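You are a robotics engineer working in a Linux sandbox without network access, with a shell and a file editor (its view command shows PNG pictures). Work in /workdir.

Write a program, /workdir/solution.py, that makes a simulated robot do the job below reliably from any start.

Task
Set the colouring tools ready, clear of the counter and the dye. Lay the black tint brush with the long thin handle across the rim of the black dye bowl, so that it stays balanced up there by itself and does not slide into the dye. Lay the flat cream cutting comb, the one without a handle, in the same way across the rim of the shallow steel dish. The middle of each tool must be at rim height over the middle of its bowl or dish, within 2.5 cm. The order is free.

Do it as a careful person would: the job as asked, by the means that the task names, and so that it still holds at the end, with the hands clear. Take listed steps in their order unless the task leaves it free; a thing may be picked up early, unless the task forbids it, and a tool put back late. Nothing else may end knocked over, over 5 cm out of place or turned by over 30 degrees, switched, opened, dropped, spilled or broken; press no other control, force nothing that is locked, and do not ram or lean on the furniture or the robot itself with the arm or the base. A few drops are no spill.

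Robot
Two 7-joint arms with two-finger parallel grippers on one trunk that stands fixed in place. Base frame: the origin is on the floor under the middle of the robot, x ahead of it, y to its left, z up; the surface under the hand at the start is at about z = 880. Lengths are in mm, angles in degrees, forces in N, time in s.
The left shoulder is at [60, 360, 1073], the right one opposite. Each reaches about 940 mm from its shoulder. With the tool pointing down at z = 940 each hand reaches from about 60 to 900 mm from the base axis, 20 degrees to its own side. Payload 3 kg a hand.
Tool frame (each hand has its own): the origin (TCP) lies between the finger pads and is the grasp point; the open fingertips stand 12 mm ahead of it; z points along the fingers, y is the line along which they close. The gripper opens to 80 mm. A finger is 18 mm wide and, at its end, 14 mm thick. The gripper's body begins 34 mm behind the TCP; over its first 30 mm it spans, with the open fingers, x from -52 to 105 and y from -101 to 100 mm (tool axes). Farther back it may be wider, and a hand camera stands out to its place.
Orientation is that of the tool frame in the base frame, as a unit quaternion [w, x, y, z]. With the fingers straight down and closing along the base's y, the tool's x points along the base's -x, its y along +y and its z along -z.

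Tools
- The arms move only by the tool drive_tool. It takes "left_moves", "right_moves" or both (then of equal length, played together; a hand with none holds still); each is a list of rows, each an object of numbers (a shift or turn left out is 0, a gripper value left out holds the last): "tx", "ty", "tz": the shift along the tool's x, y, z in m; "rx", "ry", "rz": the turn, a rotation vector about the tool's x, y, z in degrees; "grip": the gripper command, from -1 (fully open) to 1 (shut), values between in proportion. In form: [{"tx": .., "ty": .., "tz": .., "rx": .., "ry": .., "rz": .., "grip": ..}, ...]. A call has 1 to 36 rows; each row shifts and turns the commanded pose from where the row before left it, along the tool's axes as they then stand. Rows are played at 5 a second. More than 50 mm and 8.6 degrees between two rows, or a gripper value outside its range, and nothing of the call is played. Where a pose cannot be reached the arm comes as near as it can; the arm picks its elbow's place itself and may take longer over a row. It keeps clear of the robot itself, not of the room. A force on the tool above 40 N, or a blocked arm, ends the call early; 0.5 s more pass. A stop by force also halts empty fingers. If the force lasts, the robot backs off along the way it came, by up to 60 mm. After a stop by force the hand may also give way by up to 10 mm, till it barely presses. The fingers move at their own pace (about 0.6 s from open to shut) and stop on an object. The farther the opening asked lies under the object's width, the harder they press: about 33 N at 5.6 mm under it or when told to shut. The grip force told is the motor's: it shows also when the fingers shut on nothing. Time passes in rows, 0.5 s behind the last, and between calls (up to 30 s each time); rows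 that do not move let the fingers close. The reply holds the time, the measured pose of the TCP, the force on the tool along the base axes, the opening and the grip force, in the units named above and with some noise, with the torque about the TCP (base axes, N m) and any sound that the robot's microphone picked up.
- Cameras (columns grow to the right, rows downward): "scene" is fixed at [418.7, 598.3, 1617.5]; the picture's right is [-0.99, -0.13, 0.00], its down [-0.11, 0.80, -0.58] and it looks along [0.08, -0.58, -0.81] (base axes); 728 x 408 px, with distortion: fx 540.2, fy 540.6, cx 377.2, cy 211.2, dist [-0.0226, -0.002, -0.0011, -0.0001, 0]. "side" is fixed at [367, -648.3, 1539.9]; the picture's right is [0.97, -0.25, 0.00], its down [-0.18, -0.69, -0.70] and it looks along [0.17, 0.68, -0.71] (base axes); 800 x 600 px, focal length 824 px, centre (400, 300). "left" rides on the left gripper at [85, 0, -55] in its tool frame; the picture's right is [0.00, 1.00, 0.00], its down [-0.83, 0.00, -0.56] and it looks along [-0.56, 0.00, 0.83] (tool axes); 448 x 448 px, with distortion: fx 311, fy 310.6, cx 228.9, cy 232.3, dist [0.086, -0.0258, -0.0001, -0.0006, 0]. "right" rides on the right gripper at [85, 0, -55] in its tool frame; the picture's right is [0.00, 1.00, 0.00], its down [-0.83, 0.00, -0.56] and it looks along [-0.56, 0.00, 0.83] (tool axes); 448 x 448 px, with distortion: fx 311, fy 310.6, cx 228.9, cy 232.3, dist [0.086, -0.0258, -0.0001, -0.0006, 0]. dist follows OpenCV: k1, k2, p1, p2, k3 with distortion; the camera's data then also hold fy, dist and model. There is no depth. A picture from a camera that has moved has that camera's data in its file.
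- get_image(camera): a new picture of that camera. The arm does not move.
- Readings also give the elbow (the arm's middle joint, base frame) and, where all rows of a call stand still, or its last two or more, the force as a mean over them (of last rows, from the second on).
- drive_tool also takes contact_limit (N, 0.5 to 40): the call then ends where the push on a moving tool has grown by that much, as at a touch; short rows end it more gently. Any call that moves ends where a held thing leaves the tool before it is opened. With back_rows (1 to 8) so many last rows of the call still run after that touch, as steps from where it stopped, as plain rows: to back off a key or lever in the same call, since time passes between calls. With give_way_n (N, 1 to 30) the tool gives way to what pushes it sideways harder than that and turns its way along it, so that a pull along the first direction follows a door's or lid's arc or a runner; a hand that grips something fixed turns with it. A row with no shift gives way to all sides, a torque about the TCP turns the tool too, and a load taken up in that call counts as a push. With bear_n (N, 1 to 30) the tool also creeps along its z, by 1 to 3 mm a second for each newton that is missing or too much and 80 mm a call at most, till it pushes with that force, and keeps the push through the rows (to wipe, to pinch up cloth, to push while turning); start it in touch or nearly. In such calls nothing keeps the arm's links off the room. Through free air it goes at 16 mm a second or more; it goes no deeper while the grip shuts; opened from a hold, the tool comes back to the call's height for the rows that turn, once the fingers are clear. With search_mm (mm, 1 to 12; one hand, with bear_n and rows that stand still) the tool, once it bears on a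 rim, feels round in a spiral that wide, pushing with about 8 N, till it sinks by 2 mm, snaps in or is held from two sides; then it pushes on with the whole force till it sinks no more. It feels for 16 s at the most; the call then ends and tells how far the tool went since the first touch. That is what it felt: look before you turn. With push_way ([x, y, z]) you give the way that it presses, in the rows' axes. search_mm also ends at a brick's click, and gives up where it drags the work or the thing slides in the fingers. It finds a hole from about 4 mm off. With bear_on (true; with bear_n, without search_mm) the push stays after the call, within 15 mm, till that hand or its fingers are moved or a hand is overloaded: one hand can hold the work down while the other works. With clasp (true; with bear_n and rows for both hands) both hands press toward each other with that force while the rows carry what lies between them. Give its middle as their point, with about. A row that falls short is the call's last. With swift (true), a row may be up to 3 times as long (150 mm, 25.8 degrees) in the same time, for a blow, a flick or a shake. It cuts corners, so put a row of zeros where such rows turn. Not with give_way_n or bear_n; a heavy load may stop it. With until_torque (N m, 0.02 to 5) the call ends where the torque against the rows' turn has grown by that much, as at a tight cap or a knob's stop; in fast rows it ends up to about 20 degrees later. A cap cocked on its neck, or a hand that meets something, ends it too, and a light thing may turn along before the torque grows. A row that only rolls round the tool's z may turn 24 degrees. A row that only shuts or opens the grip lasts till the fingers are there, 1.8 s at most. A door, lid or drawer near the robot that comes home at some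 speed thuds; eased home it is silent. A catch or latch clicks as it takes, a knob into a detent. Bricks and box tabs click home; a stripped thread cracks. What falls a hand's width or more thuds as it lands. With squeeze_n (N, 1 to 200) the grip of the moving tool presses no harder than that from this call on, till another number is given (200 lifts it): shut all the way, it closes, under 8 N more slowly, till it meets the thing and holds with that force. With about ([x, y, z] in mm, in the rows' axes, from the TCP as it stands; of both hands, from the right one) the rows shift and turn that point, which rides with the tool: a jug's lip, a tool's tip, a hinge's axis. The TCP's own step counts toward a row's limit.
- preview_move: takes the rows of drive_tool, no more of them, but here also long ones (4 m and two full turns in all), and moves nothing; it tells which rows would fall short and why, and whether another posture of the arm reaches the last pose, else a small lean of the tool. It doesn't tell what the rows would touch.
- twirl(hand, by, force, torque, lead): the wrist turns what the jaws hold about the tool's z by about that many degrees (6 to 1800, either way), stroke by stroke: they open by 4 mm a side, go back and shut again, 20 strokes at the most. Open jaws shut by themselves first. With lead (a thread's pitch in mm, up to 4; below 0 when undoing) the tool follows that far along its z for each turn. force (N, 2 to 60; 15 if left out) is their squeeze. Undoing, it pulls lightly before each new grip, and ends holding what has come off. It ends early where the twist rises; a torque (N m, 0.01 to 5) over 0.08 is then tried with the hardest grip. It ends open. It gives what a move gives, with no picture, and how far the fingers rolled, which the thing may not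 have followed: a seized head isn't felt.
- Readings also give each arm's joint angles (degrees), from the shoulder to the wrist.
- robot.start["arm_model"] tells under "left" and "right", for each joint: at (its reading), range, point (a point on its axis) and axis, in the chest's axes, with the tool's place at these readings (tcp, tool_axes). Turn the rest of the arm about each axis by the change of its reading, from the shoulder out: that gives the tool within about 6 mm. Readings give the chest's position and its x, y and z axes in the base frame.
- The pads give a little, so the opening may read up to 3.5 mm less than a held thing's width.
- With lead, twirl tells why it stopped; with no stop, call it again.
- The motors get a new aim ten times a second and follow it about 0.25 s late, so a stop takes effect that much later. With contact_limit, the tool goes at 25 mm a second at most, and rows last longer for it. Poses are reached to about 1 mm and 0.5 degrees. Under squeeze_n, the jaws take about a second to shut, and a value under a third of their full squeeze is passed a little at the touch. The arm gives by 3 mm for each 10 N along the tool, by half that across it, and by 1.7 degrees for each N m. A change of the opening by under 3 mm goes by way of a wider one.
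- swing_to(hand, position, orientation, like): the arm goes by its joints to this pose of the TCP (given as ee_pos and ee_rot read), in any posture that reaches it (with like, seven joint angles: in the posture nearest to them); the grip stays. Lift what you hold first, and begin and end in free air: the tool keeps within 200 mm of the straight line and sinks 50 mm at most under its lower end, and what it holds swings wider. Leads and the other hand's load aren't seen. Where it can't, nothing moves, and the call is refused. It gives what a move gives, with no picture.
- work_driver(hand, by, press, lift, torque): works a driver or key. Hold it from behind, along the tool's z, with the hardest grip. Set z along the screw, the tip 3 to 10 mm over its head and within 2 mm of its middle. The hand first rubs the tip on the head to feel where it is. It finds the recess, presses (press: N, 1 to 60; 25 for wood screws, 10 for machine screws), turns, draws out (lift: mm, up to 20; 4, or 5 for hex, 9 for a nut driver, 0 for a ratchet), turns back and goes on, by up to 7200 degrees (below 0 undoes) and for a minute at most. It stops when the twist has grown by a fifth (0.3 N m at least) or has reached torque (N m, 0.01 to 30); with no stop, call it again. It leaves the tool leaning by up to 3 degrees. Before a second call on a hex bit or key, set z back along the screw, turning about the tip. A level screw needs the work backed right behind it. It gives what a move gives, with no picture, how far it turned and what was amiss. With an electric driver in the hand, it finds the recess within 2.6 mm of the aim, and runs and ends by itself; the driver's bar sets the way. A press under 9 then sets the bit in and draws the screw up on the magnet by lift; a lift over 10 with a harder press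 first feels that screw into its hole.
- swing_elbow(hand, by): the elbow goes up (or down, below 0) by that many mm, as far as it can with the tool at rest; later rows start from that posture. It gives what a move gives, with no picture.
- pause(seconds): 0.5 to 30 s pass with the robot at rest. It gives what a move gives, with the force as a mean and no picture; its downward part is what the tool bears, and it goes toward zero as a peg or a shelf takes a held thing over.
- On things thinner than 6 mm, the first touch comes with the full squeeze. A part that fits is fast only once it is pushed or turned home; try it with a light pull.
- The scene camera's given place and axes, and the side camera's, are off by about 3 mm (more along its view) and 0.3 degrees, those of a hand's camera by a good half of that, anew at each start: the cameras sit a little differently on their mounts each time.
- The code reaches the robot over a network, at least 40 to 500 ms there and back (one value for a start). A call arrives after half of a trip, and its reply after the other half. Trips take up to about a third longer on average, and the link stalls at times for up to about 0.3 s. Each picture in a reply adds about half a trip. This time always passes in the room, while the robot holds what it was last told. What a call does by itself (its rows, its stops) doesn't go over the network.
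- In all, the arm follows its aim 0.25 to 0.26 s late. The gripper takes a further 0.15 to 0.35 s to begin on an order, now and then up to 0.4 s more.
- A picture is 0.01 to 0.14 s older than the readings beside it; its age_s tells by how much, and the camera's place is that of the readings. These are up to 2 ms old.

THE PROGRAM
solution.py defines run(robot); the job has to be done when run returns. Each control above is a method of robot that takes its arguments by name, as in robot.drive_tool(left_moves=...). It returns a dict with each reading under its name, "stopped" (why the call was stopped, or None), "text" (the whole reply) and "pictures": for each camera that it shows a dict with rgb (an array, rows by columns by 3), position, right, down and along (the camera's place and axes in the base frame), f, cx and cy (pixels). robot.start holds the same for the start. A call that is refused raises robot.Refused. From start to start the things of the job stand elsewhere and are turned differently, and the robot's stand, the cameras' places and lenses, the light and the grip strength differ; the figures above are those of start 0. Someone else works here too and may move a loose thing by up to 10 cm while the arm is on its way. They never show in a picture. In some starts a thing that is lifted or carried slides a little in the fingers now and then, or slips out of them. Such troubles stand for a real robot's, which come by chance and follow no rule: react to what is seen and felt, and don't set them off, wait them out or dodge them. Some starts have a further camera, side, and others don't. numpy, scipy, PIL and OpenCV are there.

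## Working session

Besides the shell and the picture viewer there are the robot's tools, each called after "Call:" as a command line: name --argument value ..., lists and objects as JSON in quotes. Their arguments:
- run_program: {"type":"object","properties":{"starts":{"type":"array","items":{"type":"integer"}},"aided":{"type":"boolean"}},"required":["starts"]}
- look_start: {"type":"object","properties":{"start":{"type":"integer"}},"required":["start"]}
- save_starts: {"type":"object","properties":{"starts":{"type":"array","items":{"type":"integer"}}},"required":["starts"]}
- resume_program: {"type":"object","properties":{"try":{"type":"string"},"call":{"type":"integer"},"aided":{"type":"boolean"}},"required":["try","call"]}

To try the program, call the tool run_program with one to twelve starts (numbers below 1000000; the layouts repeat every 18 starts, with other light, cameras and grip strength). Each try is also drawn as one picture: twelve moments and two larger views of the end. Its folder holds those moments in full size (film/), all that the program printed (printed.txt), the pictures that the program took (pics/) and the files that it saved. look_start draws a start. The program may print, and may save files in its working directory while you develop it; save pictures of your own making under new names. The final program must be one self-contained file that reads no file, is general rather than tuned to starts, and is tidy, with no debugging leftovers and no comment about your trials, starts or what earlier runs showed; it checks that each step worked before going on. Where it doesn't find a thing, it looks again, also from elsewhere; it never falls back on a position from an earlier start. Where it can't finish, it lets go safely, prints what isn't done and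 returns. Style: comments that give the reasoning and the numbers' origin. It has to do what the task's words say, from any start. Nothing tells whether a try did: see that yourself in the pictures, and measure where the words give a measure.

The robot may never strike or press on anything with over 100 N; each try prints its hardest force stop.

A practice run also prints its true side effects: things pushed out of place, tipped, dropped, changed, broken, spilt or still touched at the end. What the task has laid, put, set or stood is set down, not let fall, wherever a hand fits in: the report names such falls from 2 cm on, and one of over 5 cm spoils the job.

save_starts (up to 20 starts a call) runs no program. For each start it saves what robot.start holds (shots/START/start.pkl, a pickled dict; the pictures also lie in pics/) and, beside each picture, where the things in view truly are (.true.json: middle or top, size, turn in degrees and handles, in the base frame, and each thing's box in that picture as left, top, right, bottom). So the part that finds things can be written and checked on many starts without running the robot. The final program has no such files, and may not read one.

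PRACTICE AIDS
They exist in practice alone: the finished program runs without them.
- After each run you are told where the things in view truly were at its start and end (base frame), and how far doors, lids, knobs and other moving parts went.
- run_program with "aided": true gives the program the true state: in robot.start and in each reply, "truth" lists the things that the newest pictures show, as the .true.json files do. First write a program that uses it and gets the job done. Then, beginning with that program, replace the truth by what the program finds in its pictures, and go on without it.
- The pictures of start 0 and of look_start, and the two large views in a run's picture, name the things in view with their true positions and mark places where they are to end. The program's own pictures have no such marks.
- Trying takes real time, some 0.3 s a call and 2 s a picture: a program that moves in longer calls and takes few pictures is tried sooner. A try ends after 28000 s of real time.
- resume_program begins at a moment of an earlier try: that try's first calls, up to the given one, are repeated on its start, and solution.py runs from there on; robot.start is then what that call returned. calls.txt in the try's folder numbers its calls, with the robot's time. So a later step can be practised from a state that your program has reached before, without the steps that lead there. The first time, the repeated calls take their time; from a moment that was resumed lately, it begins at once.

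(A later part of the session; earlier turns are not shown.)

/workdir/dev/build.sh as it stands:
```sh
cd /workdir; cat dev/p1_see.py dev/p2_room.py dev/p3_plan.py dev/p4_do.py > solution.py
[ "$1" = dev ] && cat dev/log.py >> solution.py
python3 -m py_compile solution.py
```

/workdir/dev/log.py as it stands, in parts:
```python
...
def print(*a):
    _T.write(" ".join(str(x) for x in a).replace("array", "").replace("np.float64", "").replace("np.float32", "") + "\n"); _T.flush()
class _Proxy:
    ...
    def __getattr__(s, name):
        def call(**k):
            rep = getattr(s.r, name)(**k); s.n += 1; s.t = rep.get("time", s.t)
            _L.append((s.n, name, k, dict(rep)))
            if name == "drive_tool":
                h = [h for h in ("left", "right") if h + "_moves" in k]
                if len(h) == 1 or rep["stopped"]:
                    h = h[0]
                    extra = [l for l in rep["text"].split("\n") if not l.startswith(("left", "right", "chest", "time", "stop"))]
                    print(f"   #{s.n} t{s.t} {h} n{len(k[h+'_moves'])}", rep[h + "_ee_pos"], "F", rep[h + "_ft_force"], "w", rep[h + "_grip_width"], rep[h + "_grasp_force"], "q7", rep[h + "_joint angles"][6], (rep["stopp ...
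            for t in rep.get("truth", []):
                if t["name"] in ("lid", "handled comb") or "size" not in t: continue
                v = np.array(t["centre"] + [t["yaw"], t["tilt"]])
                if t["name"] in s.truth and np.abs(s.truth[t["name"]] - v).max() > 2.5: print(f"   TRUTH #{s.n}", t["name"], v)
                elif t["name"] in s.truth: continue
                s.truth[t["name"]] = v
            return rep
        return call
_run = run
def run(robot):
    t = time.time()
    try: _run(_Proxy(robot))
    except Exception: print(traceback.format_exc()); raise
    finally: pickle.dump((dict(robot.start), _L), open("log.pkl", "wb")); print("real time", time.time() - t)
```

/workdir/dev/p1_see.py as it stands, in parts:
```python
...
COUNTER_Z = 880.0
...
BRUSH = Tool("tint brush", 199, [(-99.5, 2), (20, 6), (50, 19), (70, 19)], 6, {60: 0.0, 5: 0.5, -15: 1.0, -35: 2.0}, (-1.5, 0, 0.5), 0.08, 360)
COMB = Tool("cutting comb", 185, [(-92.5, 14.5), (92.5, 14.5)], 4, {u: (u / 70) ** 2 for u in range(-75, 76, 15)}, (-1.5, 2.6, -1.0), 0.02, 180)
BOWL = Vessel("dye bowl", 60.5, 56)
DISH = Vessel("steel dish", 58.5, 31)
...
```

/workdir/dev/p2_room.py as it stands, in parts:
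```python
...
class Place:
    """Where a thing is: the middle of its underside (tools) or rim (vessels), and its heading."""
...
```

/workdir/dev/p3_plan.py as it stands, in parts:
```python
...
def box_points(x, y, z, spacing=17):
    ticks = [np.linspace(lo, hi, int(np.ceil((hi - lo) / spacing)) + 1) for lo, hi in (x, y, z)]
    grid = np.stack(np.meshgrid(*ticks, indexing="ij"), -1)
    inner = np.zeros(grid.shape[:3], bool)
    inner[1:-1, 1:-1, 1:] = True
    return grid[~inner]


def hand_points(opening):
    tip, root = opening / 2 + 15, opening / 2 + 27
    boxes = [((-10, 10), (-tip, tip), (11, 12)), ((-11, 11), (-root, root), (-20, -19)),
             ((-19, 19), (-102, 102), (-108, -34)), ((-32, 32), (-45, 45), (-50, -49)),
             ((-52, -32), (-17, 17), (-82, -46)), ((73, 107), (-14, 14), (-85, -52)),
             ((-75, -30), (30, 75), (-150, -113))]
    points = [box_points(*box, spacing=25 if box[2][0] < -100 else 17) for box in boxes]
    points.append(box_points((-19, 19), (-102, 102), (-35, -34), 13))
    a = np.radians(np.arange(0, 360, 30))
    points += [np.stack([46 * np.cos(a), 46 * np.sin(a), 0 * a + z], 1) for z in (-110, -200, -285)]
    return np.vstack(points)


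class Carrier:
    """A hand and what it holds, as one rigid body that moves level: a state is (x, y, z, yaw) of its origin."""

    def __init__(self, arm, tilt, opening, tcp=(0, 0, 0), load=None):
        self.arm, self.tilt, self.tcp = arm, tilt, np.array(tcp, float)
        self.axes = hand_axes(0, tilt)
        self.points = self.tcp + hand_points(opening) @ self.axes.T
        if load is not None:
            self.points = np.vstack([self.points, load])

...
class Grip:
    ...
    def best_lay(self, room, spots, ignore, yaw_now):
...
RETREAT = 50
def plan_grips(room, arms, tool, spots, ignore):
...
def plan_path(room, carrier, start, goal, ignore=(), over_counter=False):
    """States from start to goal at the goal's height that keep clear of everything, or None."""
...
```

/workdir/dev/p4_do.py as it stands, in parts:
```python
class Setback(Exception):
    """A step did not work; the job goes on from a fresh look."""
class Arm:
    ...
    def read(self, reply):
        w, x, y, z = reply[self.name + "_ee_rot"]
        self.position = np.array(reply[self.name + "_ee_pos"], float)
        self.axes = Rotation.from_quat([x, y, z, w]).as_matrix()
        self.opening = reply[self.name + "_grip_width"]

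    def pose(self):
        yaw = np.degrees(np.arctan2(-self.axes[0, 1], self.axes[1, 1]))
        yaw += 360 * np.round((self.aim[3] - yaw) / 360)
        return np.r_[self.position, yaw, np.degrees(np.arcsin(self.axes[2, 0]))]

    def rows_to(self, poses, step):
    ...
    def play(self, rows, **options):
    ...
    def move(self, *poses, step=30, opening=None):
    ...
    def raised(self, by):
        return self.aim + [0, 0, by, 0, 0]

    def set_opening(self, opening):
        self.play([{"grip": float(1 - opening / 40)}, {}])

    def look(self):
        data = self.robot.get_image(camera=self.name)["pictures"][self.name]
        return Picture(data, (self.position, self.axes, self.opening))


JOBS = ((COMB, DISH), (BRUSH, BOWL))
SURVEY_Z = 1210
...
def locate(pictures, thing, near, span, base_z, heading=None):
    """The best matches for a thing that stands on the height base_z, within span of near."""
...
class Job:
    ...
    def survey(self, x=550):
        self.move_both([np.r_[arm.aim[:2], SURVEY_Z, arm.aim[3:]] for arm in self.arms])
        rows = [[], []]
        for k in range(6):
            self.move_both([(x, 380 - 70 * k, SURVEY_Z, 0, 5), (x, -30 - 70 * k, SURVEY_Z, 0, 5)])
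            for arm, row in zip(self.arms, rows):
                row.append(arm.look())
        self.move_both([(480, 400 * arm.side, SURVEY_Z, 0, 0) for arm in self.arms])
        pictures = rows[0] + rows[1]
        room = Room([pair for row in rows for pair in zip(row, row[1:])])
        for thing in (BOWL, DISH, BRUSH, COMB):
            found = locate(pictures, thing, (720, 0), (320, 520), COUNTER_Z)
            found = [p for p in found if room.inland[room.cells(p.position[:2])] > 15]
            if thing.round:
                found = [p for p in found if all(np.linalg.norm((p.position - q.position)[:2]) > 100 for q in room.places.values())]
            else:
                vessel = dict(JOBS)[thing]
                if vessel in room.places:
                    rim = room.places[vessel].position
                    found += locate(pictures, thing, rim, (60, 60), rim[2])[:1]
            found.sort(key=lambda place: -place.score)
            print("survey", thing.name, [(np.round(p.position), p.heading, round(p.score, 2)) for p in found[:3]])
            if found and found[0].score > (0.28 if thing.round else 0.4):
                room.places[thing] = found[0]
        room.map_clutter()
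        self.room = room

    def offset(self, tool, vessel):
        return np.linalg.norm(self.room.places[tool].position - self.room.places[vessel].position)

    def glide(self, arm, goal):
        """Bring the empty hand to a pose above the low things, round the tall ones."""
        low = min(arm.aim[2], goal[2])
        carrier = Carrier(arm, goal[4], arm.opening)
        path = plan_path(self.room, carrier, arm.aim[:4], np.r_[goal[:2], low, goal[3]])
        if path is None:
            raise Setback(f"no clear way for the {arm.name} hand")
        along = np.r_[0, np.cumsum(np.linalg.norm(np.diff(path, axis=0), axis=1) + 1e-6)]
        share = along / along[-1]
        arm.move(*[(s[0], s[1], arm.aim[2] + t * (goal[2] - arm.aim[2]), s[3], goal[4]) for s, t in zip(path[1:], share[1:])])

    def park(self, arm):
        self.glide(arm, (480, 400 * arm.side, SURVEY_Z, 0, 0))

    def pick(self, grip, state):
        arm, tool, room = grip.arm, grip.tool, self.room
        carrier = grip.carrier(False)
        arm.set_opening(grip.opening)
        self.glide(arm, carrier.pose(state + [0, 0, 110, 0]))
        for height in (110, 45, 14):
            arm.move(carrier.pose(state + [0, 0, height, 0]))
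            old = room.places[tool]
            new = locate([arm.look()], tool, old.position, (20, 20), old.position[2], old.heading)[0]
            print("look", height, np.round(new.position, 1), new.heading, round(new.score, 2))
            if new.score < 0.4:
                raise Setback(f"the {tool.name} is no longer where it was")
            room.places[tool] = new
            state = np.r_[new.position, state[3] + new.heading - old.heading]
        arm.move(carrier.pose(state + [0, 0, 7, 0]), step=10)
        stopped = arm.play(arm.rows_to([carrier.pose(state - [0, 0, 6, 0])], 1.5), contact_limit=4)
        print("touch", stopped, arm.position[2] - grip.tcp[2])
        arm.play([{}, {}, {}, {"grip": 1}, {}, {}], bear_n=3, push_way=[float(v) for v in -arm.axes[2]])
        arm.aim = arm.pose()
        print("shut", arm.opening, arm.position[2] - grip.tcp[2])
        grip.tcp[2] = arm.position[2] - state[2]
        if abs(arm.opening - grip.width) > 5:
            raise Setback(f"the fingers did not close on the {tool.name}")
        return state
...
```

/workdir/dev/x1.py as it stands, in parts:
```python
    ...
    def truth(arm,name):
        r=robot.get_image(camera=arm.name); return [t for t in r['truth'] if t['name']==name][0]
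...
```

View /workdir/v/z.png

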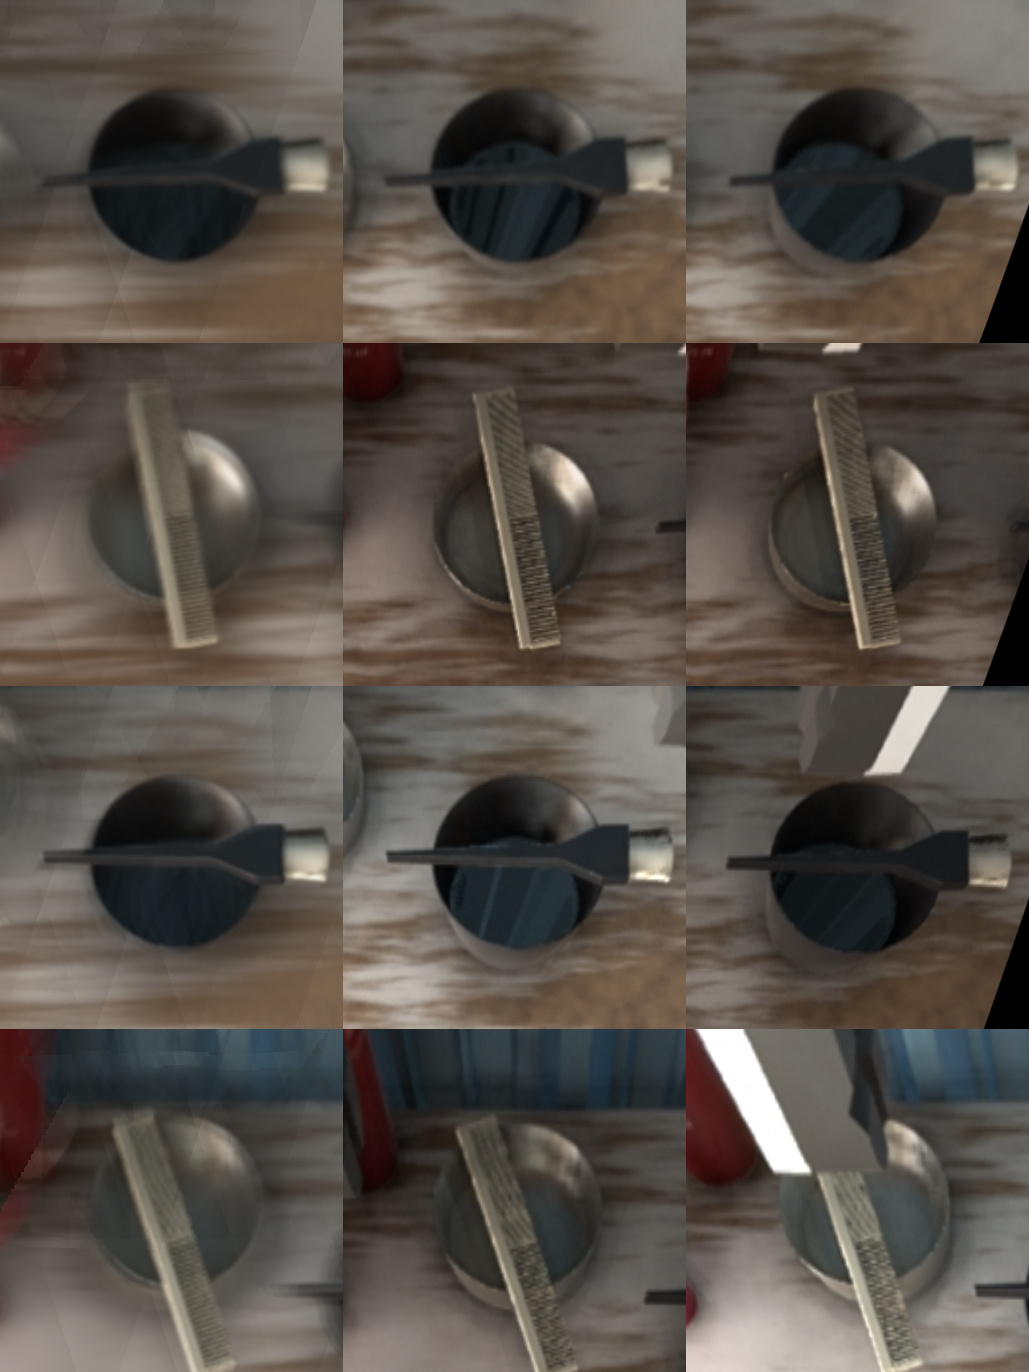

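```bash
cd /workdir; cp dev/p4_do.py dev/old_p4.py; python3 - <<'E'
import re
s=open('dev/p3_plan.py').read()
a=s.index('def hand_points'); b=s.index('class Carrier')
s=s[:a]+'''def hand_parts(opening):
    tip, root = opening / 2 + 15, opening / 2 + 27
    boxes = [((-10, 10), (-tip, tip), (11, 12)), ((-11, 11), (-root, root), (-20, -19))]
    parts = [np.vstack([box_points(*box) for box in boxes]),
             np.vstack([box_points((-19, 19), (-102, 102), (-108, -34), 25), box_points((-19, 19), (-102, 102), (-35, -34), 13),
                        box_points((-32, 32), (-45, 45), (-50, -49))]),
             box_points((-52, -32), (-17, 17), (-82, -46)),
             box_points((73, 107), (-14, 14), (-85, -52)),
             box_points((-75, -30), (30, 75), (-150, -113), 25)]
    a = np.radians(np.arange(0, 360, 30))
    return parts + [np.vstack([np.stack([46 * np.cos(a), 46 * np.sin(a), 0 * a + z], 1) for z in (-110, -200, -285)])]


'''+s[b:]
s=s.replace("hand_points(opening) @","np.vstack(hand_parts(opening)) @")
open('dev/p3_plan.py','w').write(s)
s=open('dev/p4_do.py').read()
a=s.index('    def offset(self'); 
s=s[:a]+'''    def offset(self, tool, vessel):
        return np.linalg.norm(self.room.places[tool].position - self.room.places[vessel].position)

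    def glide(self, arm, goal):
        """Bring the empty hand to a pose above the low things, round the tall ones."""
        low = min(arm.aim[2], goal[2])
        carrier = Carrier(arm, goal[4], arm.opening)
        path = plan_path(self.room, carrier, arm.aim[:4], np.r_[goal[:2], low, goal[3]])
        if path is None:
            raise Setback(f"no clear way for the {arm.name} hand")
        along = np.r_[0, np.cumsum(np.linalg.norm(np.diff(path, axis=0), axis=1) + 1e-6)]
        share = along / along[-1]
        poses = [np.r_[s[:2], arm.aim[2] + t * (goal[2] - arm.aim[2]), s[3], arm.aim[4] + t * (goal[4] - arm.aim[4])]
                 for s, t in zip(path[1:], share[1:])]
        arm.move(*poses)

    def park(self, arm):
        self.glide(arm, (480, 400 * arm.side, SURVEY_Z, 0, 0))

    def other(self, arm):
        return self.arms[arm is self.arms[0]]

    def stand_by(self, arm, target, keep_off, x=460):
        y = arm.side * (max(arm.side * point[1] for point in keep_off) + 330)
        ahead = np.subtract(target, (x, y, SURVEY_Z))
        yaw = np.degrees(np.arctan2(ahead[1], ahead[0]))
        tilt = 36 - np.degrees(np.arctan2(np.hypot(*ahead[:2]) + 85, 35 - ahead[2]))
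        arm.move((x, y, SURVEY_Z, yaw, tilt))

    def touch_down(self, arm, depth, limit, step):
        rows = arm.rows_to([arm.raised(-depth)], step) + arm.rows_to([arm.raised(0.8)], 1)
        stopped = arm.play(rows, contact_limit=limit, back_rows=1)
        arm.aim = arm.pose()
        return stopped

    def pick(self, grip, state):
        arm, tool, room = grip.arm, grip.tool, self.room
        carrier = grip.carrier(False)
        arm.set_opening(grip.opening)
        self.glide(arm, carrier.pose(state + [0, 0, 110, 0]))
        old = room.places[tool]
        new = locate([arm.look()], tool, old.position, (20, 20), old.position[2], old.heading)[0]
        print("look 110", np.round(new.position, 1), new.heading, round(new.score, 2))
        if new.score < 0.4 or np.linalg.norm(new.position - old.position) > 12:
            raise Setback(f"the {tool.name} is no longer where it was")
        room.places[tool] = new
        state = np.r_[new.position, state[3] + new.heading - old.heading]
        arm.move(carrier.pose(state + [0, 0, 14, 0]), step=20)
        near = locate([arm.look()], tool, new.position, (20, 20), new.position[2], new.heading)[0]
        print("look 14", np.round(near.position, 1), near.heading, round(near.score, 2))
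        if near.score < 0.4 or np.linalg.norm(near.position - new.position) > 12:
            raise Setback(f"the {tool.name} is no longer where it was")
        self.touch_down(arm, 20, 4, 1.5)
        gap = arm.position[2] - grip.tcp[2] - state[2]
        print("gap", round(gap, 1))
        if gap > 3:
            raise Setback(f"a finger came down on something beside the {tool.name}")
        arm.play([{"grip": 1}, {}])
        grip.tcp[2] = arm.position[2] - state[2]
        if abs(arm.opening - grip.width) > 5:
            raise Setback(f"the fingers did not close on the {tool.name}")
        return state

    def lay(self, grip, state, goal, vessel):
        arm, tool, room = grip.arm, grip.tool, self.room
        watcher = self.other(arm)
        carrier = grip.carrier(True)
        arm.move(carrier.pose(state + [0, 0, 15, 0]), step=8)
        arm.look()
        path = plan_path(room, carrier, state, goal + [0, 0, 13, 0], (tool, vessel), True)
        if path is None:
            raise Setback(f"no clear way for the {tool.name}")
        arm.move(*[carrier.pose(s) for s in path], step=20)
        self.stand_by(watcher, goal[:3], [arm.position, goal])
        arm.look()
        watcher.look()
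        new = TRUE(vessel)
        if np.linalg.norm(new.position - goal[:3]) > 10:
            print("VESSEL MOVED", new.position)
            room.places[vessel] = new
            state = goal
            cost, goal = grip.best_lay(room, [new.position], (tool, vessel), goal[3])
            path = plan_path(room, carrier, state, goal + [0, 0, 13, 0], (tool, vessel), True)
            arm.move(*[carrier.pose(s) for s in path], step=20)
            watcher.look()
        stopped = self.touch_down(arm, 17, 1.5, 0.6)
        print("lowered", bool(stopped), round(arm.position[2] - grip.tcp[2], 1))
        arm.look()
        watcher.look()
        arm.set_opening(grip.width + 14)
        arm.move(arm.raised(RETREAT), step=12)
        arm.look()
        room.places[tool] = Place(tool, goal[:3], goal[3] - grip.flip)

    def transfer(self, tool, vessel):
        plans = plan_grips(self.room, self.arms, tool, [self.room.places[vessel].position], (tool, vessel))
        if not plans:
            raise Setback(f"no clear grip on the {tool.name}")
        cost, grip, pick, lay = plans[0]
        print("plan", round(cost, 1), grip.arm.name, grip.site, grip.flip, grip.tilt, pick, lay)
        watcher = self.other(grip.arm)
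        try:
            self.stand_by(watcher, lay[:3], [grip.carrier(False).pose(s) for s in (pick, lay)] + [lay])
            watcher.look()
            self.lay(grip, self.pick(grip, pick), lay, vessel)
        except Setback as setback:
            print(setback)
            grip.arm.move(grip.arm.raised(3))
            grip.arm.set_opening(grip.opening)
            grip.arm.move(grip.arm.raised(max(COUNTER_Z + 90 - grip.arm.aim[2], 0)))
        self.park(watcher)
        self.park(grip.arm)

    def run(self):
        for _ in range(6):
            try:
                self.survey()
                todo = [job for job in JOBS if all(t in self.room.places for t in job) and self.offset(*job) > 18]
                if not todo:
                    return
                self.transfer(*todo[0])
            except Setback as setback:
                print(setback)


def run(robot):
    Job(robot).run()
'''
s=s.replace('''            if found and found[0].score > (0.28 if thing.round else 0.4):
                room.places[thing] = found[0]
''','''            true = TRUE(thing)
            near = [p for p in found if np.linalg.norm(p.position - true.position) < 10]
            room.places[thing] = near[0] if near else true
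''').replace('''            print("survey", thing.name, [(np.round(p.position), p.heading, round(p.score, 2)) for p in found[:3]])\n''','')
open('dev/p4_do.py','w').write(s)
s=open('dev/log.py').read()
s=s.replace('_run = run','''def TRUE(thing):
    v = _P[0].truth[{BRUSH: "tint brush", COMB: "cutting comb", BOWL: "tint bowl", DISH: "coin dish"}[thing]]
    return Place(thing, (v[0], v[1], COUNTER_Z + thing.height if thing.round else v[2] - (4 if thing is BRUSH else 2)), v[3])
_P = []
_run = run''').replace("try: _run(_Proxy(robot))","_P.append(_Proxy(robot))\n    try: _run(_P[0])").replace('not l.startswith(("left", "right", "chest", "time", "stop"))','not l.startswith(("left", "right", "chest", "time", "stop", "stops"))')
open('dev/log.py','w').write(s)
E
sh dev/build.sh dev
```

```text
(no output)
```

Call:
run_program --starts '[26,27,28,29,30,31]' --aided true

```text
start 26: the program ran to its end; ended at 209 s after 106 calls; force stops 0; side effects: none; picture: runs/006_start26/film.png
truly, at the start (base frame, mm): tint brush middle [600.0, -230.0, 884.0], turned -90.0 degrees; tint bowl middle [730.0, -180.0, 908.0], turned -90.0 degrees; cutting comb middle [603.0, 258.0, 882.0], turned -78.0 degrees; coin dish middle [681.0, -9.0, 895.0], turned -90.0 degrees; orange hair clip jaw middle [589.0, 52.0, 892.0], turned to -0.0 degrees (shut 0.0, open 30.0); hair clip middle [590.0, 50.0, 881.0], turned -65.0 degrees; lid middle [765.0, 154.0, 1004.0], turned -124.0 degrees; pomade lid middle [779.0, 235.0, 1071.0], turned -90.0 degrees; pomade tin middle [779.0, 235.0, 1057.0], turned -90.0 degrees; tin lid middle [785.0, 244.0, 1037.0], turned -122.0 degrees; lotion bottle middle [765.0, 154.0, 944.0], turned -124.0 degrees; milk powder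 tin middle [785.0, 244.0, 959.0], turned -122.0 degrees; alum stick middle [808.0, 288.0, 1056.0], turned -90.0 degrees; power strip switch middle [479.0, -317.0, 849.0], turned to 14.0 degrees (shut -14.0, open 14.0); phone charger middle [456.0, -357.0, 838.0], turned -90.0 degrees; hair spray can button middle [882.0, 117.0, 1149.0], slid to -0.0 (shut 0.0, open 3.0)
truly, at the end (base frame, mm): tint brush middle [727.0, -179.0, 940.0], turned -89.0 degrees; tint bowl middle [730.0, -180.0, 908.0], turned -90.0 degrees; cutting comb middle [677.0, -12.0, 913.0], turned -150.0 degrees; coin dish middle [681.0, -9.0, 895.0], turned -90.0 degrees; black hair clipper middle [600.0, 482.0, 900.0], turned -170.0 degrees; black hair clipper taper lever middle [631.0, 464.0, 907.0], turned to -0.0 degrees (shut 0.0, open 50.0); lid middle [778.0, 386.0, 1010.0], turned -119.0 degrees; power adapter middle [458.0, -414.0, 848.0], turned -90.0 degrees; lamp plug middle [463.0, -468.0, 850.0], turned -90.0 degrees; pomade lid middle [779.0, 235.0, 1071.0], turned -90.0 degrees; power strip switch middle [479.0, -317.0, 849.0], turned to 14.0 degrees (shut -14.0, open 14.0); phone charger middle [456.0, -357.0, 838.0], turned -90.0 degrees; pomade tin middle [779.0, 235.0, 1057.0], turned -90.0 degrees; alum stick middle [808.0, 288.0, 1056.0], turned -90.0 degrees; tin lid middle [785.0, 244.0, 1037.0], turned -122.0 degrees; clipper oil bottle middle [778.0, 386.0, 949.0], turned -119.0 degrees
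truly, parts that move: orange hair clip jaw turns from 0 (shut) to 30 (open) degrees: -0 at the start, -0 to -0 on the way, -0 at the end; power strip switch turns from -14 (shut) to 14 (open) degrees: 14 at the start, 14 to 14 on the way, 14 at the end; hair spray can button slides from 0 (shut) to 3 (open) mm: -0 at the start, -0 to -0 on the way, -0 at the end; black hair clipper taper lever turns from 0 (shut) to 50 (open) degrees: -0 at the start, -0 to -0 on the way, -0 at the end; black hair clipper switch slides from 0 (shut) to 9 (open) mm: -0 at the start, -0 to -0 on the way, -0 at the end; shallow plywood drawer slides from 0 (shut) to 260 (open) mm: 0 at the start, 0 to 0 on the way, 0 at the end

start 27: the program ran to its end; ended at 176 s after 106 calls; force stops 0; side effects: none; picture: runs/006_start27/film.png
truly, at the start (base frame, mm): tint brush middle [600.0, -180.0, 884.0], turned -90.0 degrees; tint bowl middle [730.0, -130.0, 908.0], turned -90.0 degrees; cutting comb middle [604.0, 329.0, 882.0], turned -78.0 degrees; coin dish middle [726.0, 83.0, 895.0], turned 98.0 degrees; orange hair clip jaw middle [589.0, 102.0, 892.0], turned to -0.0 degrees (shut 0.0, open 30.0); hair clip middle [590.0, 100.0, 881.0], turned -65.0 degrees; lid middle [765.0, 204.0, 1004.0], turned -124.0 degrees; pomade lid middle [779.0, 285.0, 1071.0], turned -90.0 degrees; pomade tin middle [779.0, 285.0, 1057.0], turned -90.0 degrees; tin lid middle [785.0, 294.0, 1037.0], turned -122.0 degrees; power strip switch middle [479.0, -267.0, 849.0], turned to 14.0 degrees (shut -14.0, open 14.0); lotion bottle middle [765.0, 204.0, 944.0], turned -124.0 degrees; phone charger middle [456.0, -307.0, 838.0], turned -90.0 degrees; alum stick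 middle [808.0, 338.0, 1056.0], turned -90.0 degrees; power adapter middle [458.0, -364.0, 848.0], turned -90.0 degrees; hair spray can button middle [882.0, 167.0, 1149.0], slid to -0.0 (shut 0.0, open 3.0)
truly, at the end (base frame, mm): tint brush middle [725.0, -126.0, 940.0], turned -88.0 degrees; tint bowl middle [730.0, -130.0, 908.0], turned -90.0 degrees; cutting comb middle [722.0, 83.0, 913.0], turned 26.0 degrees; coin dish middle [726.0, 83.0, 895.0], turned 98.0 degrees; pomade lid middle [779.0, 285.0, 1071.0], turned -90.0 degrees; black hair clipper taper lever middle [631.0, 514.0, 907.0], turned to -0.0 degrees (shut 0.0, open 50.0); pomade tin middle [779.0, 285.0, 1057.0], turned -90.0 degrees; black hair clipper middle [600.0, 532.0, 900.0], turned -170.0 degrees; lid middle [778.0, 436.0, 1010.0], turned -119.0 degrees; black hair clipper switch middle [591.0, 584.0, 920.0], slid to -0.0 (shut 0.0, open 9.0); lamp plug middle [463.0, -418.0, 850.0], turned -90.0 degrees; tin lid middle [785.0, 294.0, 1037.0], turned -122.0 degrees; power adapter middle [458.0, -364.0, 848.0], turned -90.0 degrees; alum stick middle [808.0, 338.0, 1056.0], turned -90.0 degrees; phone charger middle [456.0, -307.0, 838.0], turned -90.0 degrees; power strip switch middle [479.0, -267.0, 849.0], turned to 14.0 degrees (shut -14.0, open 14.0)
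truly, parts that move: orange hair clip jaw turns from 0 (shut) to 30 (open) degrees: -0 at the start, -0 to -0 on the way, -0 at the end; power strip switch turns from -14 (shut) to 14 (open) degrees: 14 at the start, 14 to 14 on the way, 14 at the end; hair spray can button slides from 0 (shut) to 3 (open) mm: -0 at the start, -0 to -0 on the way, -0 at the end; black hair clipper taper lever turns from 0 (shut) to 50 (open) degrees: -0 at the start, -0 to -0 on the way, -0 at the end; black hair clipper switch slides from 0 (shut) to 9 (open) mm: -0 at the start, -0 to -0 on the way, -0 at the end; shallow plywood drawer slides from 0 (shut) to 260 (open) mm: 0 at the start, 0 to 0 on the way, 0 at the end

start 28: the program ran to its end; ended at 200 s after 106 calls; force stops 0; side effects: none; picture: runs/006_start28/film.png
truly, at the start (base frame, mm): tint brush middle [600.0, -230.0, 884.0], turned -90.0 degrees; tint bowl middle [730.0, -180.0, 908.0], turned -90.0 degrees; cutting comb middle [534.0, 197.0, 882.0], turned -78.0 degrees; coin dish middle [716.0, -29.0, 895.0], turned 170.0 degrees; pomade lid middle [779.0, 235.0, 1071.0], turned -90.0 degrees; lid middle [765.0, 154.0, 1004.0], turned -124.0 degrees; pomade tin middle [779.0, 235.0, 1057.0], turned -90.0 degrees; orange hair clip jaw middle [589.0, 52.0, 892.0], turned to -0.0 degrees (shut 0.0, open 30.0); tin lid middle [785.0, 244.0, 1037.0], turned -122.0 degrees; hair clip middle [590.0, 50.0, 881.0], turned -65.0 degrees; lotion bottle middle [765.0, 154.0, 944.0], turned -124.0 degrees; alum stick middle [808.0, 288.0, 1056.0], turned -90.0 degrees; milk powder tin middle [785.0, 244.0, 959.0], turned -122.0 degrees; power strip switch middle [479.0, -317.0, 849.0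], turned to 14.0 degrees (shut -14.0, open 14.0); lid middle [778.0, 386.0, 1010.0], turned -119.0 degrees; phone charger middle [456.0, -357.0, 838.0], turned -90.0 degrees
truly, at the end (base frame, mm): tint brush middle [729.0, -179.0, 940.0], turned -74.0 degrees; tint bowl middle [730.0, -180.0, 908.0], turned -90.0 degrees; cutting comb middle [710.0, -32.0, 913.0], turned -165.0 degrees; coin dish middle [716.0, -29.0, 895.0], turned 170.0 degrees; black hair clipper switch middle [590.0, 534.0, 920.0], slid to -0.0 (shut 0.0, open 9.0); black hair clipper middle [600.0, 482.0, 900.0], turned -170.0 degrees; black hair clipper taper lever middle [631.0, 464.0, 907.0], turned to -0.0 degrees (shut 0.0, open 50.0); lid middle [778.0, 386.0, 1010.0], turned -119.0 degrees; power adapter middle [459.0, -414.0, 848.0], turned -90.0 degrees; lamp plug middle [463.0, -468.0, 850.0], turned -90.0 degrees; pomade lid middle [779.0, 235.0, 1071.0], turned -90.0 degrees; power strip switch middle [479.0, -317.0, 849.0], turned to 14.0 degrees (shut -14.0, open 14.0); phone charger middle [456.0, -357.0, 838.0], turned -90.0 degrees; pomade tin middle [779.0, 235.0, 1057.0], turned -90.0 degrees; alum stick middle [808.0, 288.0, 1056.0], turned -90.0 degrees; tin lid middle [785.0, 244.0, 1037.0], turned -122.0 degrees
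truly, parts that move: orange hair clip jaw turns from 0 (shut) to 30 (open) degrees: -0 at the start, -0 to -0 on the way, -0 at the end; power strip switch turns from -14 (shut) to 14 (open) degrees: 14 at the start, 14 to 14 on the way, 14 at the end; hair spray can button slides from 0 (shut) to 3 (open) mm: -0 at the start, -0 to -0 on the way, -0 at the end; black hair clipper taper lever turns from 0 (shut) to 50 (open) degrees: -0 at the start, -0 to -0 on the way, -0 at the end; black hair clipper switch slides from 0 (shut) to 9 (open) mm: -0 at the start, -0 to -0 on the way, -0 at the end; shallow plywood drawer slides from 0 (shut) to 260 (open) mm: 0 at the start, 0 to 0 on the way, 0 at the end

start 29: the program ran to its end; ended at 243 s after 136 calls; force stops 0; side effects: none; picture: runs/006_start29/film.png
truly, at the start (base frame, mm): tint brush middle [600.0, -230.0, 884.0], turned -90.0 degrees; tint bowl middle [730.0, -180.0, 908.0], turned -90.0 degrees; cutting comb middle [566.0, 276.0, 882.0], turned -78.0 degrees; coin dish middle [802.0, -20.0, 895.0], turned 121.0 degrees; pomade lid middle [779.0, 235.0, 1071.0], turned -90.0 degrees; pomade tin middle [779.0, 235.0, 1057.0], turned -90.0 degrees; tin lid middle [785.0, 244.0, 1037.0], turned -122.0 degrees; lid middle [765.0, 154.0, 1004.0], turned -124.0 degrees; alum stick middle [808.0, 288.0, 1056.0], turned -90.0 degrees; power strip switch middle [479.0, -317.0, 849.0], turned to 14.0 degrees (shut -14.0, open 14.0); lotion bottle middle [765.0, 154.0, 944.0], turned -124.0 degrees; power adapter middle [459.0, -414.0, 848.0], turned -90.0 degrees; phone charger middle [456.0, -357.0, 838.0], turned -90.0 degrees; milk powder tin middle [785.0, 244.0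, 959.0], turned -122.0 degrees; orange hair clip jaw middle [589.0, 52.0, 892.0], turned to -0.0 degrees (shut 0.0, open 30.0); lamp plug middle [463.0, -468.0, 850.0], turned -90.0 degrees
truly, at the end (base frame, mm): tint brush middle [727.0, -182.0, 940.0], turned -89.0 degrees; tint bowl middle [730.0, -180.0, 908.0], turned -90.0 degrees; cutting comb middle [801.0, -23.0, 913.0], turned -150.0 degrees; coin dish middle [802.0, -20.0, 895.0], turned 121.0 degrees; black hair clipper middle [600.0, 482.0, 900.0], turned -170.0 degrees; black hair clipper taper lever middle [631.0, 464.0, 907.0], turned to -0.0 degrees (shut 0.0, open 50.0); lid middle [778.0, 386.0, 1010.0], turned -119.0 degrees; power adapter middle [459.0, -414.0, 848.0], turned -90.0 degrees; lamp plug middle [463.0, -468.0, 850.0], turned -90.0 degrees; pomade lid middle [779.0, 235.0, 1071.0], turned -90.0 degrees; power strip switch middle [479.0, -317.0, 849.0], turned to 14.0 degrees (shut -14.0, open 14.0); phone charger middle [456.0, -357.0, 838.0], turned -90.0 degrees; pomade tin middle [779.0, 235.0, 1057.0], turned -90.0 degrees; alum stick middle [808.0, 288.0, 1056.0], turned -90.0 degrees; tin lid middle [785.0, 244.0, 1037.0], turned -122.0 degrees; clipper oil bottle middle [778.0, 386.0, 949.0], turned -119.0 degrees
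truly, parts that move: power strip switch turns from -14 (shut) to 14 (open) degrees: 14 at the start, 14 to 14 on the way, 14 at the end; orange hair clip jaw turns from 0 (shut) to 30 (open) degrees: -0 at the start, -0 to -0 on the way, -0 at the end; hair spray can button slides from 0 (shut) to 3 (open) mm: -0 at the start, -0 to -0 on the way, -0 at the end; black hair clipper taper lever turns from 0 (shut) to 50 (open) degrees: -0 at the start, -0 to -0 on the way, -0 at the end; black hair clipper switch slides from 0 (shut) to 9 (open) mm: -0 at the start, -0 to -0 on the way, -0 at the end; shallow plywood drawer slides from 0 (shut) to 260 (open) mm: 0 at the start, 0 to 0 on the way, 0 at the end

start 30: the program ran to its end; ended at 173 s after 106 calls; force stops 0; side effects: none; picture: runs/006_start30/film.png
truly, at the start (base frame, mm): tint brush middle [600.0, -280.0, 884.0], turned -90.0 degrees; tint bowl middle [730.0, -230.0, 908.0], turned -90.0 degrees; cutting comb middle [604.0, 164.0, 882.0], turned -78.0 degrees; coin dish middle [733.0, -48.0, 895.0], turned 56.0 degrees; orange hair clip jaw middle [589.0, 2.0, 892.0], turned to -0.0 degrees (shut 0.0, open 30.0); power strip switch middle [479.0, -367.0, 849.0], turned to 14.0 degrees (shut -14.0, open 14.0); lid middle [765.0, 104.0, 1004.0], turned -124.0 degrees; hair clip middle [590.0, 0.0, 881.0], turned -65.0 degrees; pomade lid middle [779.0, 185.0, 1071.0], turned -90.0 degrees; pomade tin middle [779.0, 185.0, 1057.0], turned -90.0 degrees; tin lid middle [785.0, 194.0, 1037.0], turned -122.0 degrees; phone charger middle [456.0, -407.0, 838.0], turned -90.0 degrees; power adapter middle [458.0, -464.0, 848.0], turned -90.0 degrees; lotion bottle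 middle [765.0, 104.0, 944.0], turned -124.0 degrees; alum stick middle [808.0, 238.0, 1056.0], turned -90.0 degrees; lamp plug middle [463.0, -518.0, 850.0], turned -90.0 degrees
truly, at the end (base frame, mm): tint brush middle [730.0, -236.0, 940.0], turned -89.0 degrees; tint bowl middle [730.0, -230.0, 908.0], turned -90.0 degrees; cutting comb middle [732.0, -51.0, 913.0], turned 25.0 degrees; coin dish middle [733.0, -48.0, 895.0], turned 56.0 degrees; black hair clipper switch middle [590.0, 484.0, 920.0], slid to -0.0 (shut 0.0, open 9.0); black hair clipper middle [600.0, 432.0, 900.0], turned -170.0 degrees; black hair clipper taper lever middle [631.0, 414.0, 907.0], turned to -0.0 degrees (shut 0.0, open 50.0); power strip switch middle [479.0, -367.0, 849.0], turned to 14.0 degrees (shut -14.0, open 14.0); lid middle [778.0, 336.0, 1010.0], turned -119.0 degrees; power adapter middle [458.0, -464.0, 848.0], turned -90.0 degrees; phone charger middle [456.0, -407.0, 838.0], turned -90.0 degrees; lamp plug middle [463.0, -518.0, 850.0], turned -90.0 degrees; pomade lid middle [779.0, 185.0, 1071.0], turned -90.0 degrees; alum stick middle [808.0, 238.0, 1056.0], turned -90.0 degrees; pomade tin middle [779.0, 185.0, 1057.0], turned -90.0 degrees; tin lid middle [785.0, 194.0, 1037.0], turned -122.0 degrees
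truly, parts that move: orange hair clip jaw turns from 0 (shut) to 30 (open) degrees: -0 at the start, -0 to -0 on the way, -0 at the end; power strip switch turns from -14 (shut) to 14 (open) degrees: 14 at the start, 14 to 14 on the way, 14 at the end; hair spray can button slides from 0 (shut) to 3 (open) mm: -0 at the start, -0 to -0 on the way, -0 at the end; black hair clipper switch slides from 0 (shut) to 9 (open) mm: -0 at the start, -0 to -0 on the way, -0 at the end; black hair clipper taper lever turns from 0 (shut) to 50 (open) degrees: -0 at the start, -0 to -0 on the way, -0 at the end; shallow plywood drawer slides from 0 (shut) to 260 (open) mm: 0 at the start, 0 to 0 on the way, 0 at the end

start 31: the program ran to its end; ended at 195 s after 106 calls; force stops 0; side effects: none; picture: runs/006_start31/film.png
truly, at the start (base frame, mm): tint brush middle [550.0, -280.0, 884.0], turned -90.0 degrees; tint bowl middle [680.0, -230.0, 908.0], turned -90.0 degrees; cutting comb middle [593.0, 195.0, 882.0], turned -78.0 degrees; coin dish middle [644.0, -19.0, 895.0], turned 87.0 degrees; pomade lid middle [729.0, 185.0, 1071.0], turned -90.0 degrees; pomade tin middle [729.0, 185.0, 1057.0], turned -90.0 degrees; tin lid middle [735.0, 194.0, 1037.0], turned -122.0 degrees; alum stick middle [758.0, 238.0, 1056.0], turned -90.0 degrees; lid middle [715.0, 104.0, 1004.0], turned -124.0 degrees; milk powder tin middle [735.0, 194.0, 959.0], turned -122.0 degrees; lid middle [728.0, 336.0, 1010.0], turned -119.0 degrees; lotion bottle middle [715.0, 104.0, 944.0], turned -124.0 degrees; handled comb middle [817.0, 243.0, 987.0], turned -30.0 degrees; hair spray can button middle [832.0, 67.0, 1149.0], slid to -0.0 (shut 0.0, open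 3.0); handled comb middle [840.0, 264.0, 1003.0], turned -33.0 degrees; clipper oil bottle middle [728.0, 336.0, 949.0], turned -119.0 degrees
truly, at the end (base frame, mm): tint brush middle [679.0, -233.0, 940.0], turned -89.0 degrees; tint bowl middle [680.0, -230.0, 908.0], turned -90.0 degrees; cutting comb middle [644.0, -19.0, 913.0], turned 104.0 degrees; coin dish middle [644.0, -19.0, 895.0], turned 87.0 degrees; black hair clipper middle [550.0, 432.0, 900.0], turned -170.0 degrees; black hair clipper taper lever middle [581.0, 414.0, 907.0], turned to -0.0 degrees (shut 0.0, open 50.0); lid middle [728.0, 336.0, 1010.0], turned -119.0 degrees; pomade lid middle [729.0, 185.0, 1071.0], turned -90.0 degrees; alum stick middle [758.0, 238.0, 1056.0], turned -90.0 degrees; power strip switch middle [429.0, -367.0, 849.0], turned to 14.0 degrees (shut -14.0, open 14.0); pomade tin middle [729.0, 185.0, 1057.0], turned -90.0 degrees; tin lid middle [735.0, 194.0, 1037.0], turned -122.0 degrees; power adapter middle [408.0, -464.0, 848.0], turned -90.0 degrees; clipper oil bottle middle [728.0, 336.0, 949.0], turned -119.0 degrees; phone charger middle [406.0, -407.0, 838.0], turned -90.0 degrees; lamp plug middle [413.0, -518.0, 850.0], turned -90.0 degrees
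truly, parts that move: hair spray can button slides from 0 (shut) to 3 (open) mm: -0 at the start, -0 to -0 on the way, -0 at the end; black hair clipper taper lever turns from 0 (shut) to 50 (open) degrees: -0 at the start, -0 to -0 on the way, -0 at the end; orange hair clip jaw turns from 0 (shut) to 30 (open) degrees: -0 at the start, -0 to -0 on the way, -0 at the end; black hair clipper switch slides from 0 (shut) to 9 (open) mm: -0 at the start, -0 to -0 on the way, -0 at the end; power strip switch turns from -14 (shut) to 14 (open) degrees: 14 at the start, 14 to 14 on the way, 14 at the end; shallow plywood drawer slides from 0 (shut) to 260 (open) mm: 0 at the start, 0 to 0 on the way, 0 at the end
```

```bash
cd /workdir; for s in 26 27 28 29 30 31; do echo == $s; grep -v '^   #' runs/006_start$s/log.txt | cut -c1-120 | tr '\n' ';' | sed 's/   TRUTH //g; s/cutting //g; s/tint //g; s/  */ /g'; echo; done; grep -B3 -A25 'no longer\|left the\|did not' runs/006_start29/log.txt | cut -c1-150 | head -20; grep -h -B1 '^gap\|^lowered' runs/006_start2[67]/log.txt | cut -c1-170
```

```text
== 26
plan 0.8 left 45 180 0 [600. 258. 880. -78.] [ 680. -10. 911. -150.];look 110 [602. 261.3 880. ] 102.0 0.8;look 14 [601.3 262. 880. ] 102.0 0.85;gap 0.4;#30 comb [603. 258. 898. -78. 0.];#32 comb [ 676. -12. 923. -150. 4.];#36 comb [ 676. -12. 917. -150. 4.];lowered False 919.0;#39 comb [ 677. -12. 913. -150. 0.];plan 0.2 right 60 180 0 [ 600. -230. 880. 90.5] [ 728. -181.3 936. 90. ];look 110 [ 602. -230.6 880. ] 270.0 0.81;look 14 [ 602.6 -229.9 880. ] 268.5 0.69;gap 1.7;#72 brush [ 603. -229. 884. -89. 0.];#73 brush [ 601. -228. 898. -89. 0.];#75 brush [ 727. -179. 953. -89. 0.];#79 brush [ 727. -179. 941. -89. 0.];lowered False 936.5;real time 312.2222545146942;
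== 27
plan 1.5 left 45 180 0 [600.7 326.6 880. -78.5] [722.7 82. 911. 25. ];look 110 [601.4 329.9 880. ] 101.5 0.85;look 14 [601.4 331.2 880. ] 101.5 0.88;gap 0.4;#30 comb [601. 329. 898. -78. 0.];#32 comb [722. 82. 927. 25. 0.];#36 comb [722. 83. 914. 25. 0.];lowered False 911.9;plan 0.3 right 60 180 0 [ 598. -176.7 880. 90. ] [ 726. -130. 936. 90.];look 110 [ 600. -180.7 880. ] 269.5 0.8;look 14 [ 600.6 -179.3 880. ] 269.0 0.71;gap 0.5;#73 brush [ 598. -176. 900. -89. 0.];#75 brush [ 724. -125. 953. -88. 0.];#79 brush [ 725. -126. 940. -88. 0.];lowered False 935.6;real time 235.10421323776245;
== 28
plan 0.5 right -15 0 0 [529.3 194.7 880. 102. ] [711.8 -32.1 911. 15. ];look 110 [533.3 197.4 880. ] 102.0 0.8;look 14 [532.7 196. 880. ] 103.0 0.68;gap 0.3;#30 comb [533. 197. 899. -78. 1.];#32 comb [ 710. -32. 927. -165. 1.];#36 comb [ 710. -32. 914. -165. 1.];lowered False 911.5;plan 0.2 right 60 180 0 [ 600.7 -228.7 880. 90. ] [ 729.3 -180. 936. 105. ];look 110 [ 601.3 -229.3 880. ] 269.5 0.8;look 14 [ 601.8 -228.6 880. ] 269.0 0.65;gap 0.7;#73 brush [ 599. -227. 899. -90. 0.];#75 brush [ 729. -180. 953. -74. 0.];#79 brush [ 729. -179. 941. -74. 0.];lowered False 936.3;real time 271.4625475406647;
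== 29
plan 1.7 right -30 0 -10 [565.3 276.7 880. 102. ] [802. -22. 911. 30.];look 110 [571.3 259.4 880. ] 101.5 0.67;the comb is no longer where it was;plan 1.5 right -30 0 -10 [565.3 276.7 880. 102. ] [802. -22. 911. 30.];look 110 [567.3 276.7 880. ] 101.5 0.69;look 14 [568. 276. 880.] 101.0 0.48;gap 1.1;#60 comb [567. 275. 896. -78. 0.];#62 comb [ 801. -24. 926. -149. 0.];#66 comb [ 801. -23. 914. -150. 0.];lowered False 911.9;plan 0.1 right 60 180 0 [ 600. -232. 880. 90.] [ 729.3 -182.7 936. 90. ];look 110 [ 603.3 -228.6 880. ] 269.5 0.78;look 14 [ 603.2 -227.2 880. ] 269.0 0.64;gap 1.2;#102 brush [ 603. -229. 884. -89. 0.];#103 brush [ 601. -228. 899. -89. 0.];#105 brush [ 727. -182. 953. -89. 0.];#109 brush [ 727. -182. 941. -89. 0.];lowered False 936.8;real time 371.8278932571411;
== 30
plan 2.2 left 75 180 0 [605.3 162. 880. -78. ] [734. -50. 911. 25.];look 110 [602.6 162.7 880. ] 102.0 0.93;look 14 [602.6 164. 880. ] 102.5 0.93;gap 1.3;#30 comb [604. 162. 896. -77. 0.];#32 comb [734. -50. 926. 25. 0.];#36 comb [732. -51. 913. 25. 0.];lowered False 910.6;plan 0.1 right 60 180 0 [ 602. -280.7 880. 89.5] [ 730.7 -232. 936. 90. ];look 110 [ 602.6 -276.7 880. ] 270.0 0.79;look 14 [ 602.5 -276. 880. ] 269.0 0.69;gap 0.3;#73 brush [ 603. -281. 899. -89. 0.];#75 brush [ 729. -235. 954. -89. 0.];#79 brush [ 730. -235. 941. -89. 0.];lowered False 936.6;real time 250.5175004005432;
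== 31
plan 5.2 left 75 0 0 [594. 193.3 880. 102. ] [645.3 -20.7 911. -75. ];look 110 [594. 197.3 880. ] 101.5 0.8;look 14 [594. 195.3 880. ] 101.5 0.68;gap 1.4;#30 comb [593. 195. 897. -79. 0.];#32 comb [643. -19. 926. 105. 0.];#36 comb [644. -19. 914. 104. 0.];lowered False 911.5;plan 0.1 right 60 180 0 [ 552. -280. 880. 90.] [ 680. -231.3 936. 90. ];look 110 [ 552.6 -278. 880. ] 270.0 0.79;look 14 [ 552.5 -277.9 880. ] 269.0 0.72;gap 1.4;#72 brush [ 553. -279. 884. -89. 0.];#73 brush [ 551. -281. 898. -89. 1.];#75 brush [ 679. -234. 952. -89. 1.];#79 brush [ 679. -233. 941. -89. 0.];lowered False 936.7;real time 280.61883449554443;
   #23 t45.2 right n2 [479.5, -399.9, 1210.3] F [-0.1, 0.1, -0.1] w 52.9 0.2 q7 -4.5  
   #24 t51.2 right n23 [571.8, 245.8, 1003.0] F [-0.4, 0.5, -0.3] w 52.9 0.2 q7 -49.4  
look 110 [571.3 259.4 880. ] 101.5 0.67
the cutting comb is no longer where it was
   #26 t53.2 right n1 [571.8, 244.9, 1006.4] F [-0.5, -0.7, 0.5] w 52.9 0.1 q7 -49.4  
   #27 t54.3 right n2 [571.8, 245.0, 1006.4] F [0.4, -0.3, 0.3] w 52.9 0.1 q7 -49.4  
   #28 t55.2 right n1 [571.8, 244.9, 1006.4] F [-0.4, -0.6, 0.0] w 52.9 0.0 q7 -49.4  
   #29 t58.3 left n12 [479.3, 399.4, 1209.6] F [-0.8, 0.2, 0.3] w 80.0 0.1 q7 -2.4  
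   #30 t64.8 right n24 [480.0, -400.6, 1211.6] F [0.2, -1.0, 0.5] w 52.9 0.1 q7 -5.0  
plan 1.5 right -30 0 -10 [565.3 276.7 880.  102. ] [802. -22. 911.  30.]
   #51 t105.7 left n12 [459.2, 576.2, 1210.1] F [0.5, 0.2, -1.5] w 80.0 0.1 q7 -84.6  
   #53 t107.0 right n2 [480.6, -399.6, 1210.6] F [0.1, 0.1, -0.4] w 52.9 0.1 q7 -5.7  
   #54 t112.3 right n23 [571.6, 244.2, 1003.6] F [-0.4, -0.6, 0.5] w 52.9 0.1 q7 -48.9  
look 110 [567.3 276.7 880. ] 101.5 0.69
   #56 t114.4 right n5 [574.0, 244.9, 907.8] F [-1.0, 0.6, 0.7] w 52.9 0.1 q7 -48.5  
look 14 [568. 276. 880.] 101.0 0.48
   #58 t118.7 right n15 [573.4, 246.1, 894.5] F [0.4, -0.7, -1.2] w 52.9 0.1 q7 -48.4  ['a touch in row 12; it went on from row 15']
gap 1.1
   #59 t120.2 right n2 [573.5, 246.1, 894.6] F [-0.6, -0.1, 0.6] w 27.8 27.1 q7 -48.4  
   #60 t121.2 right n2 [573.8, 244.3, 909.1] F [-0.8, 0.2, -0.7] w 27.8 27.0 q7 -48.5  
   #28 t63.0 left n15 [592.5, 305.3, 892.4] F [-0.3, 0.7, 0.7] w 53.1 0.0 q7 -76.1  ['a touch in row 12; it went on from row 15']
gap 0.4
--
   TRUTH #36 cutting comb [ 676.  -12.  917. -150.    4.]
lowered False 919.0
--
   #71 t158.3 right n15 [604.2, -291.7, 893.7] F [-0.6, 0.0, -0.5] w 61.9 0.0 q7 -82.8  ['a touch in row 12; it went on from row 15']
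gap 1.7
--
   TRUTH #79 tint brush [ 727. -179.  941.  -89.    0.]
lowered False 936.5
--
   #28 t52.3 left n15 [592.4, 373.5, 892.4] F [-0.7, 0.3, -0.2] w 53.1 0.0 q7 -83.3  ['a touch in row 12; it went on from row 15']
gap 0.4
--
   TRUTH #36 cutting comb [722.  83. 914.  25.   0.]
lowered False 911.9
--
   #71 t133.5 right n15 [601.0, -243.3, 892.5] F [-0.2, 1.1, 1.5] w 62.2 0.0 q7 -76.6  ['a touch in row 13; it went on from row 15']
gap 0.5
--
   TRUTH #79 tint brush [ 725. -126.  940.  -88.    0.]
lowered False 935.6
```

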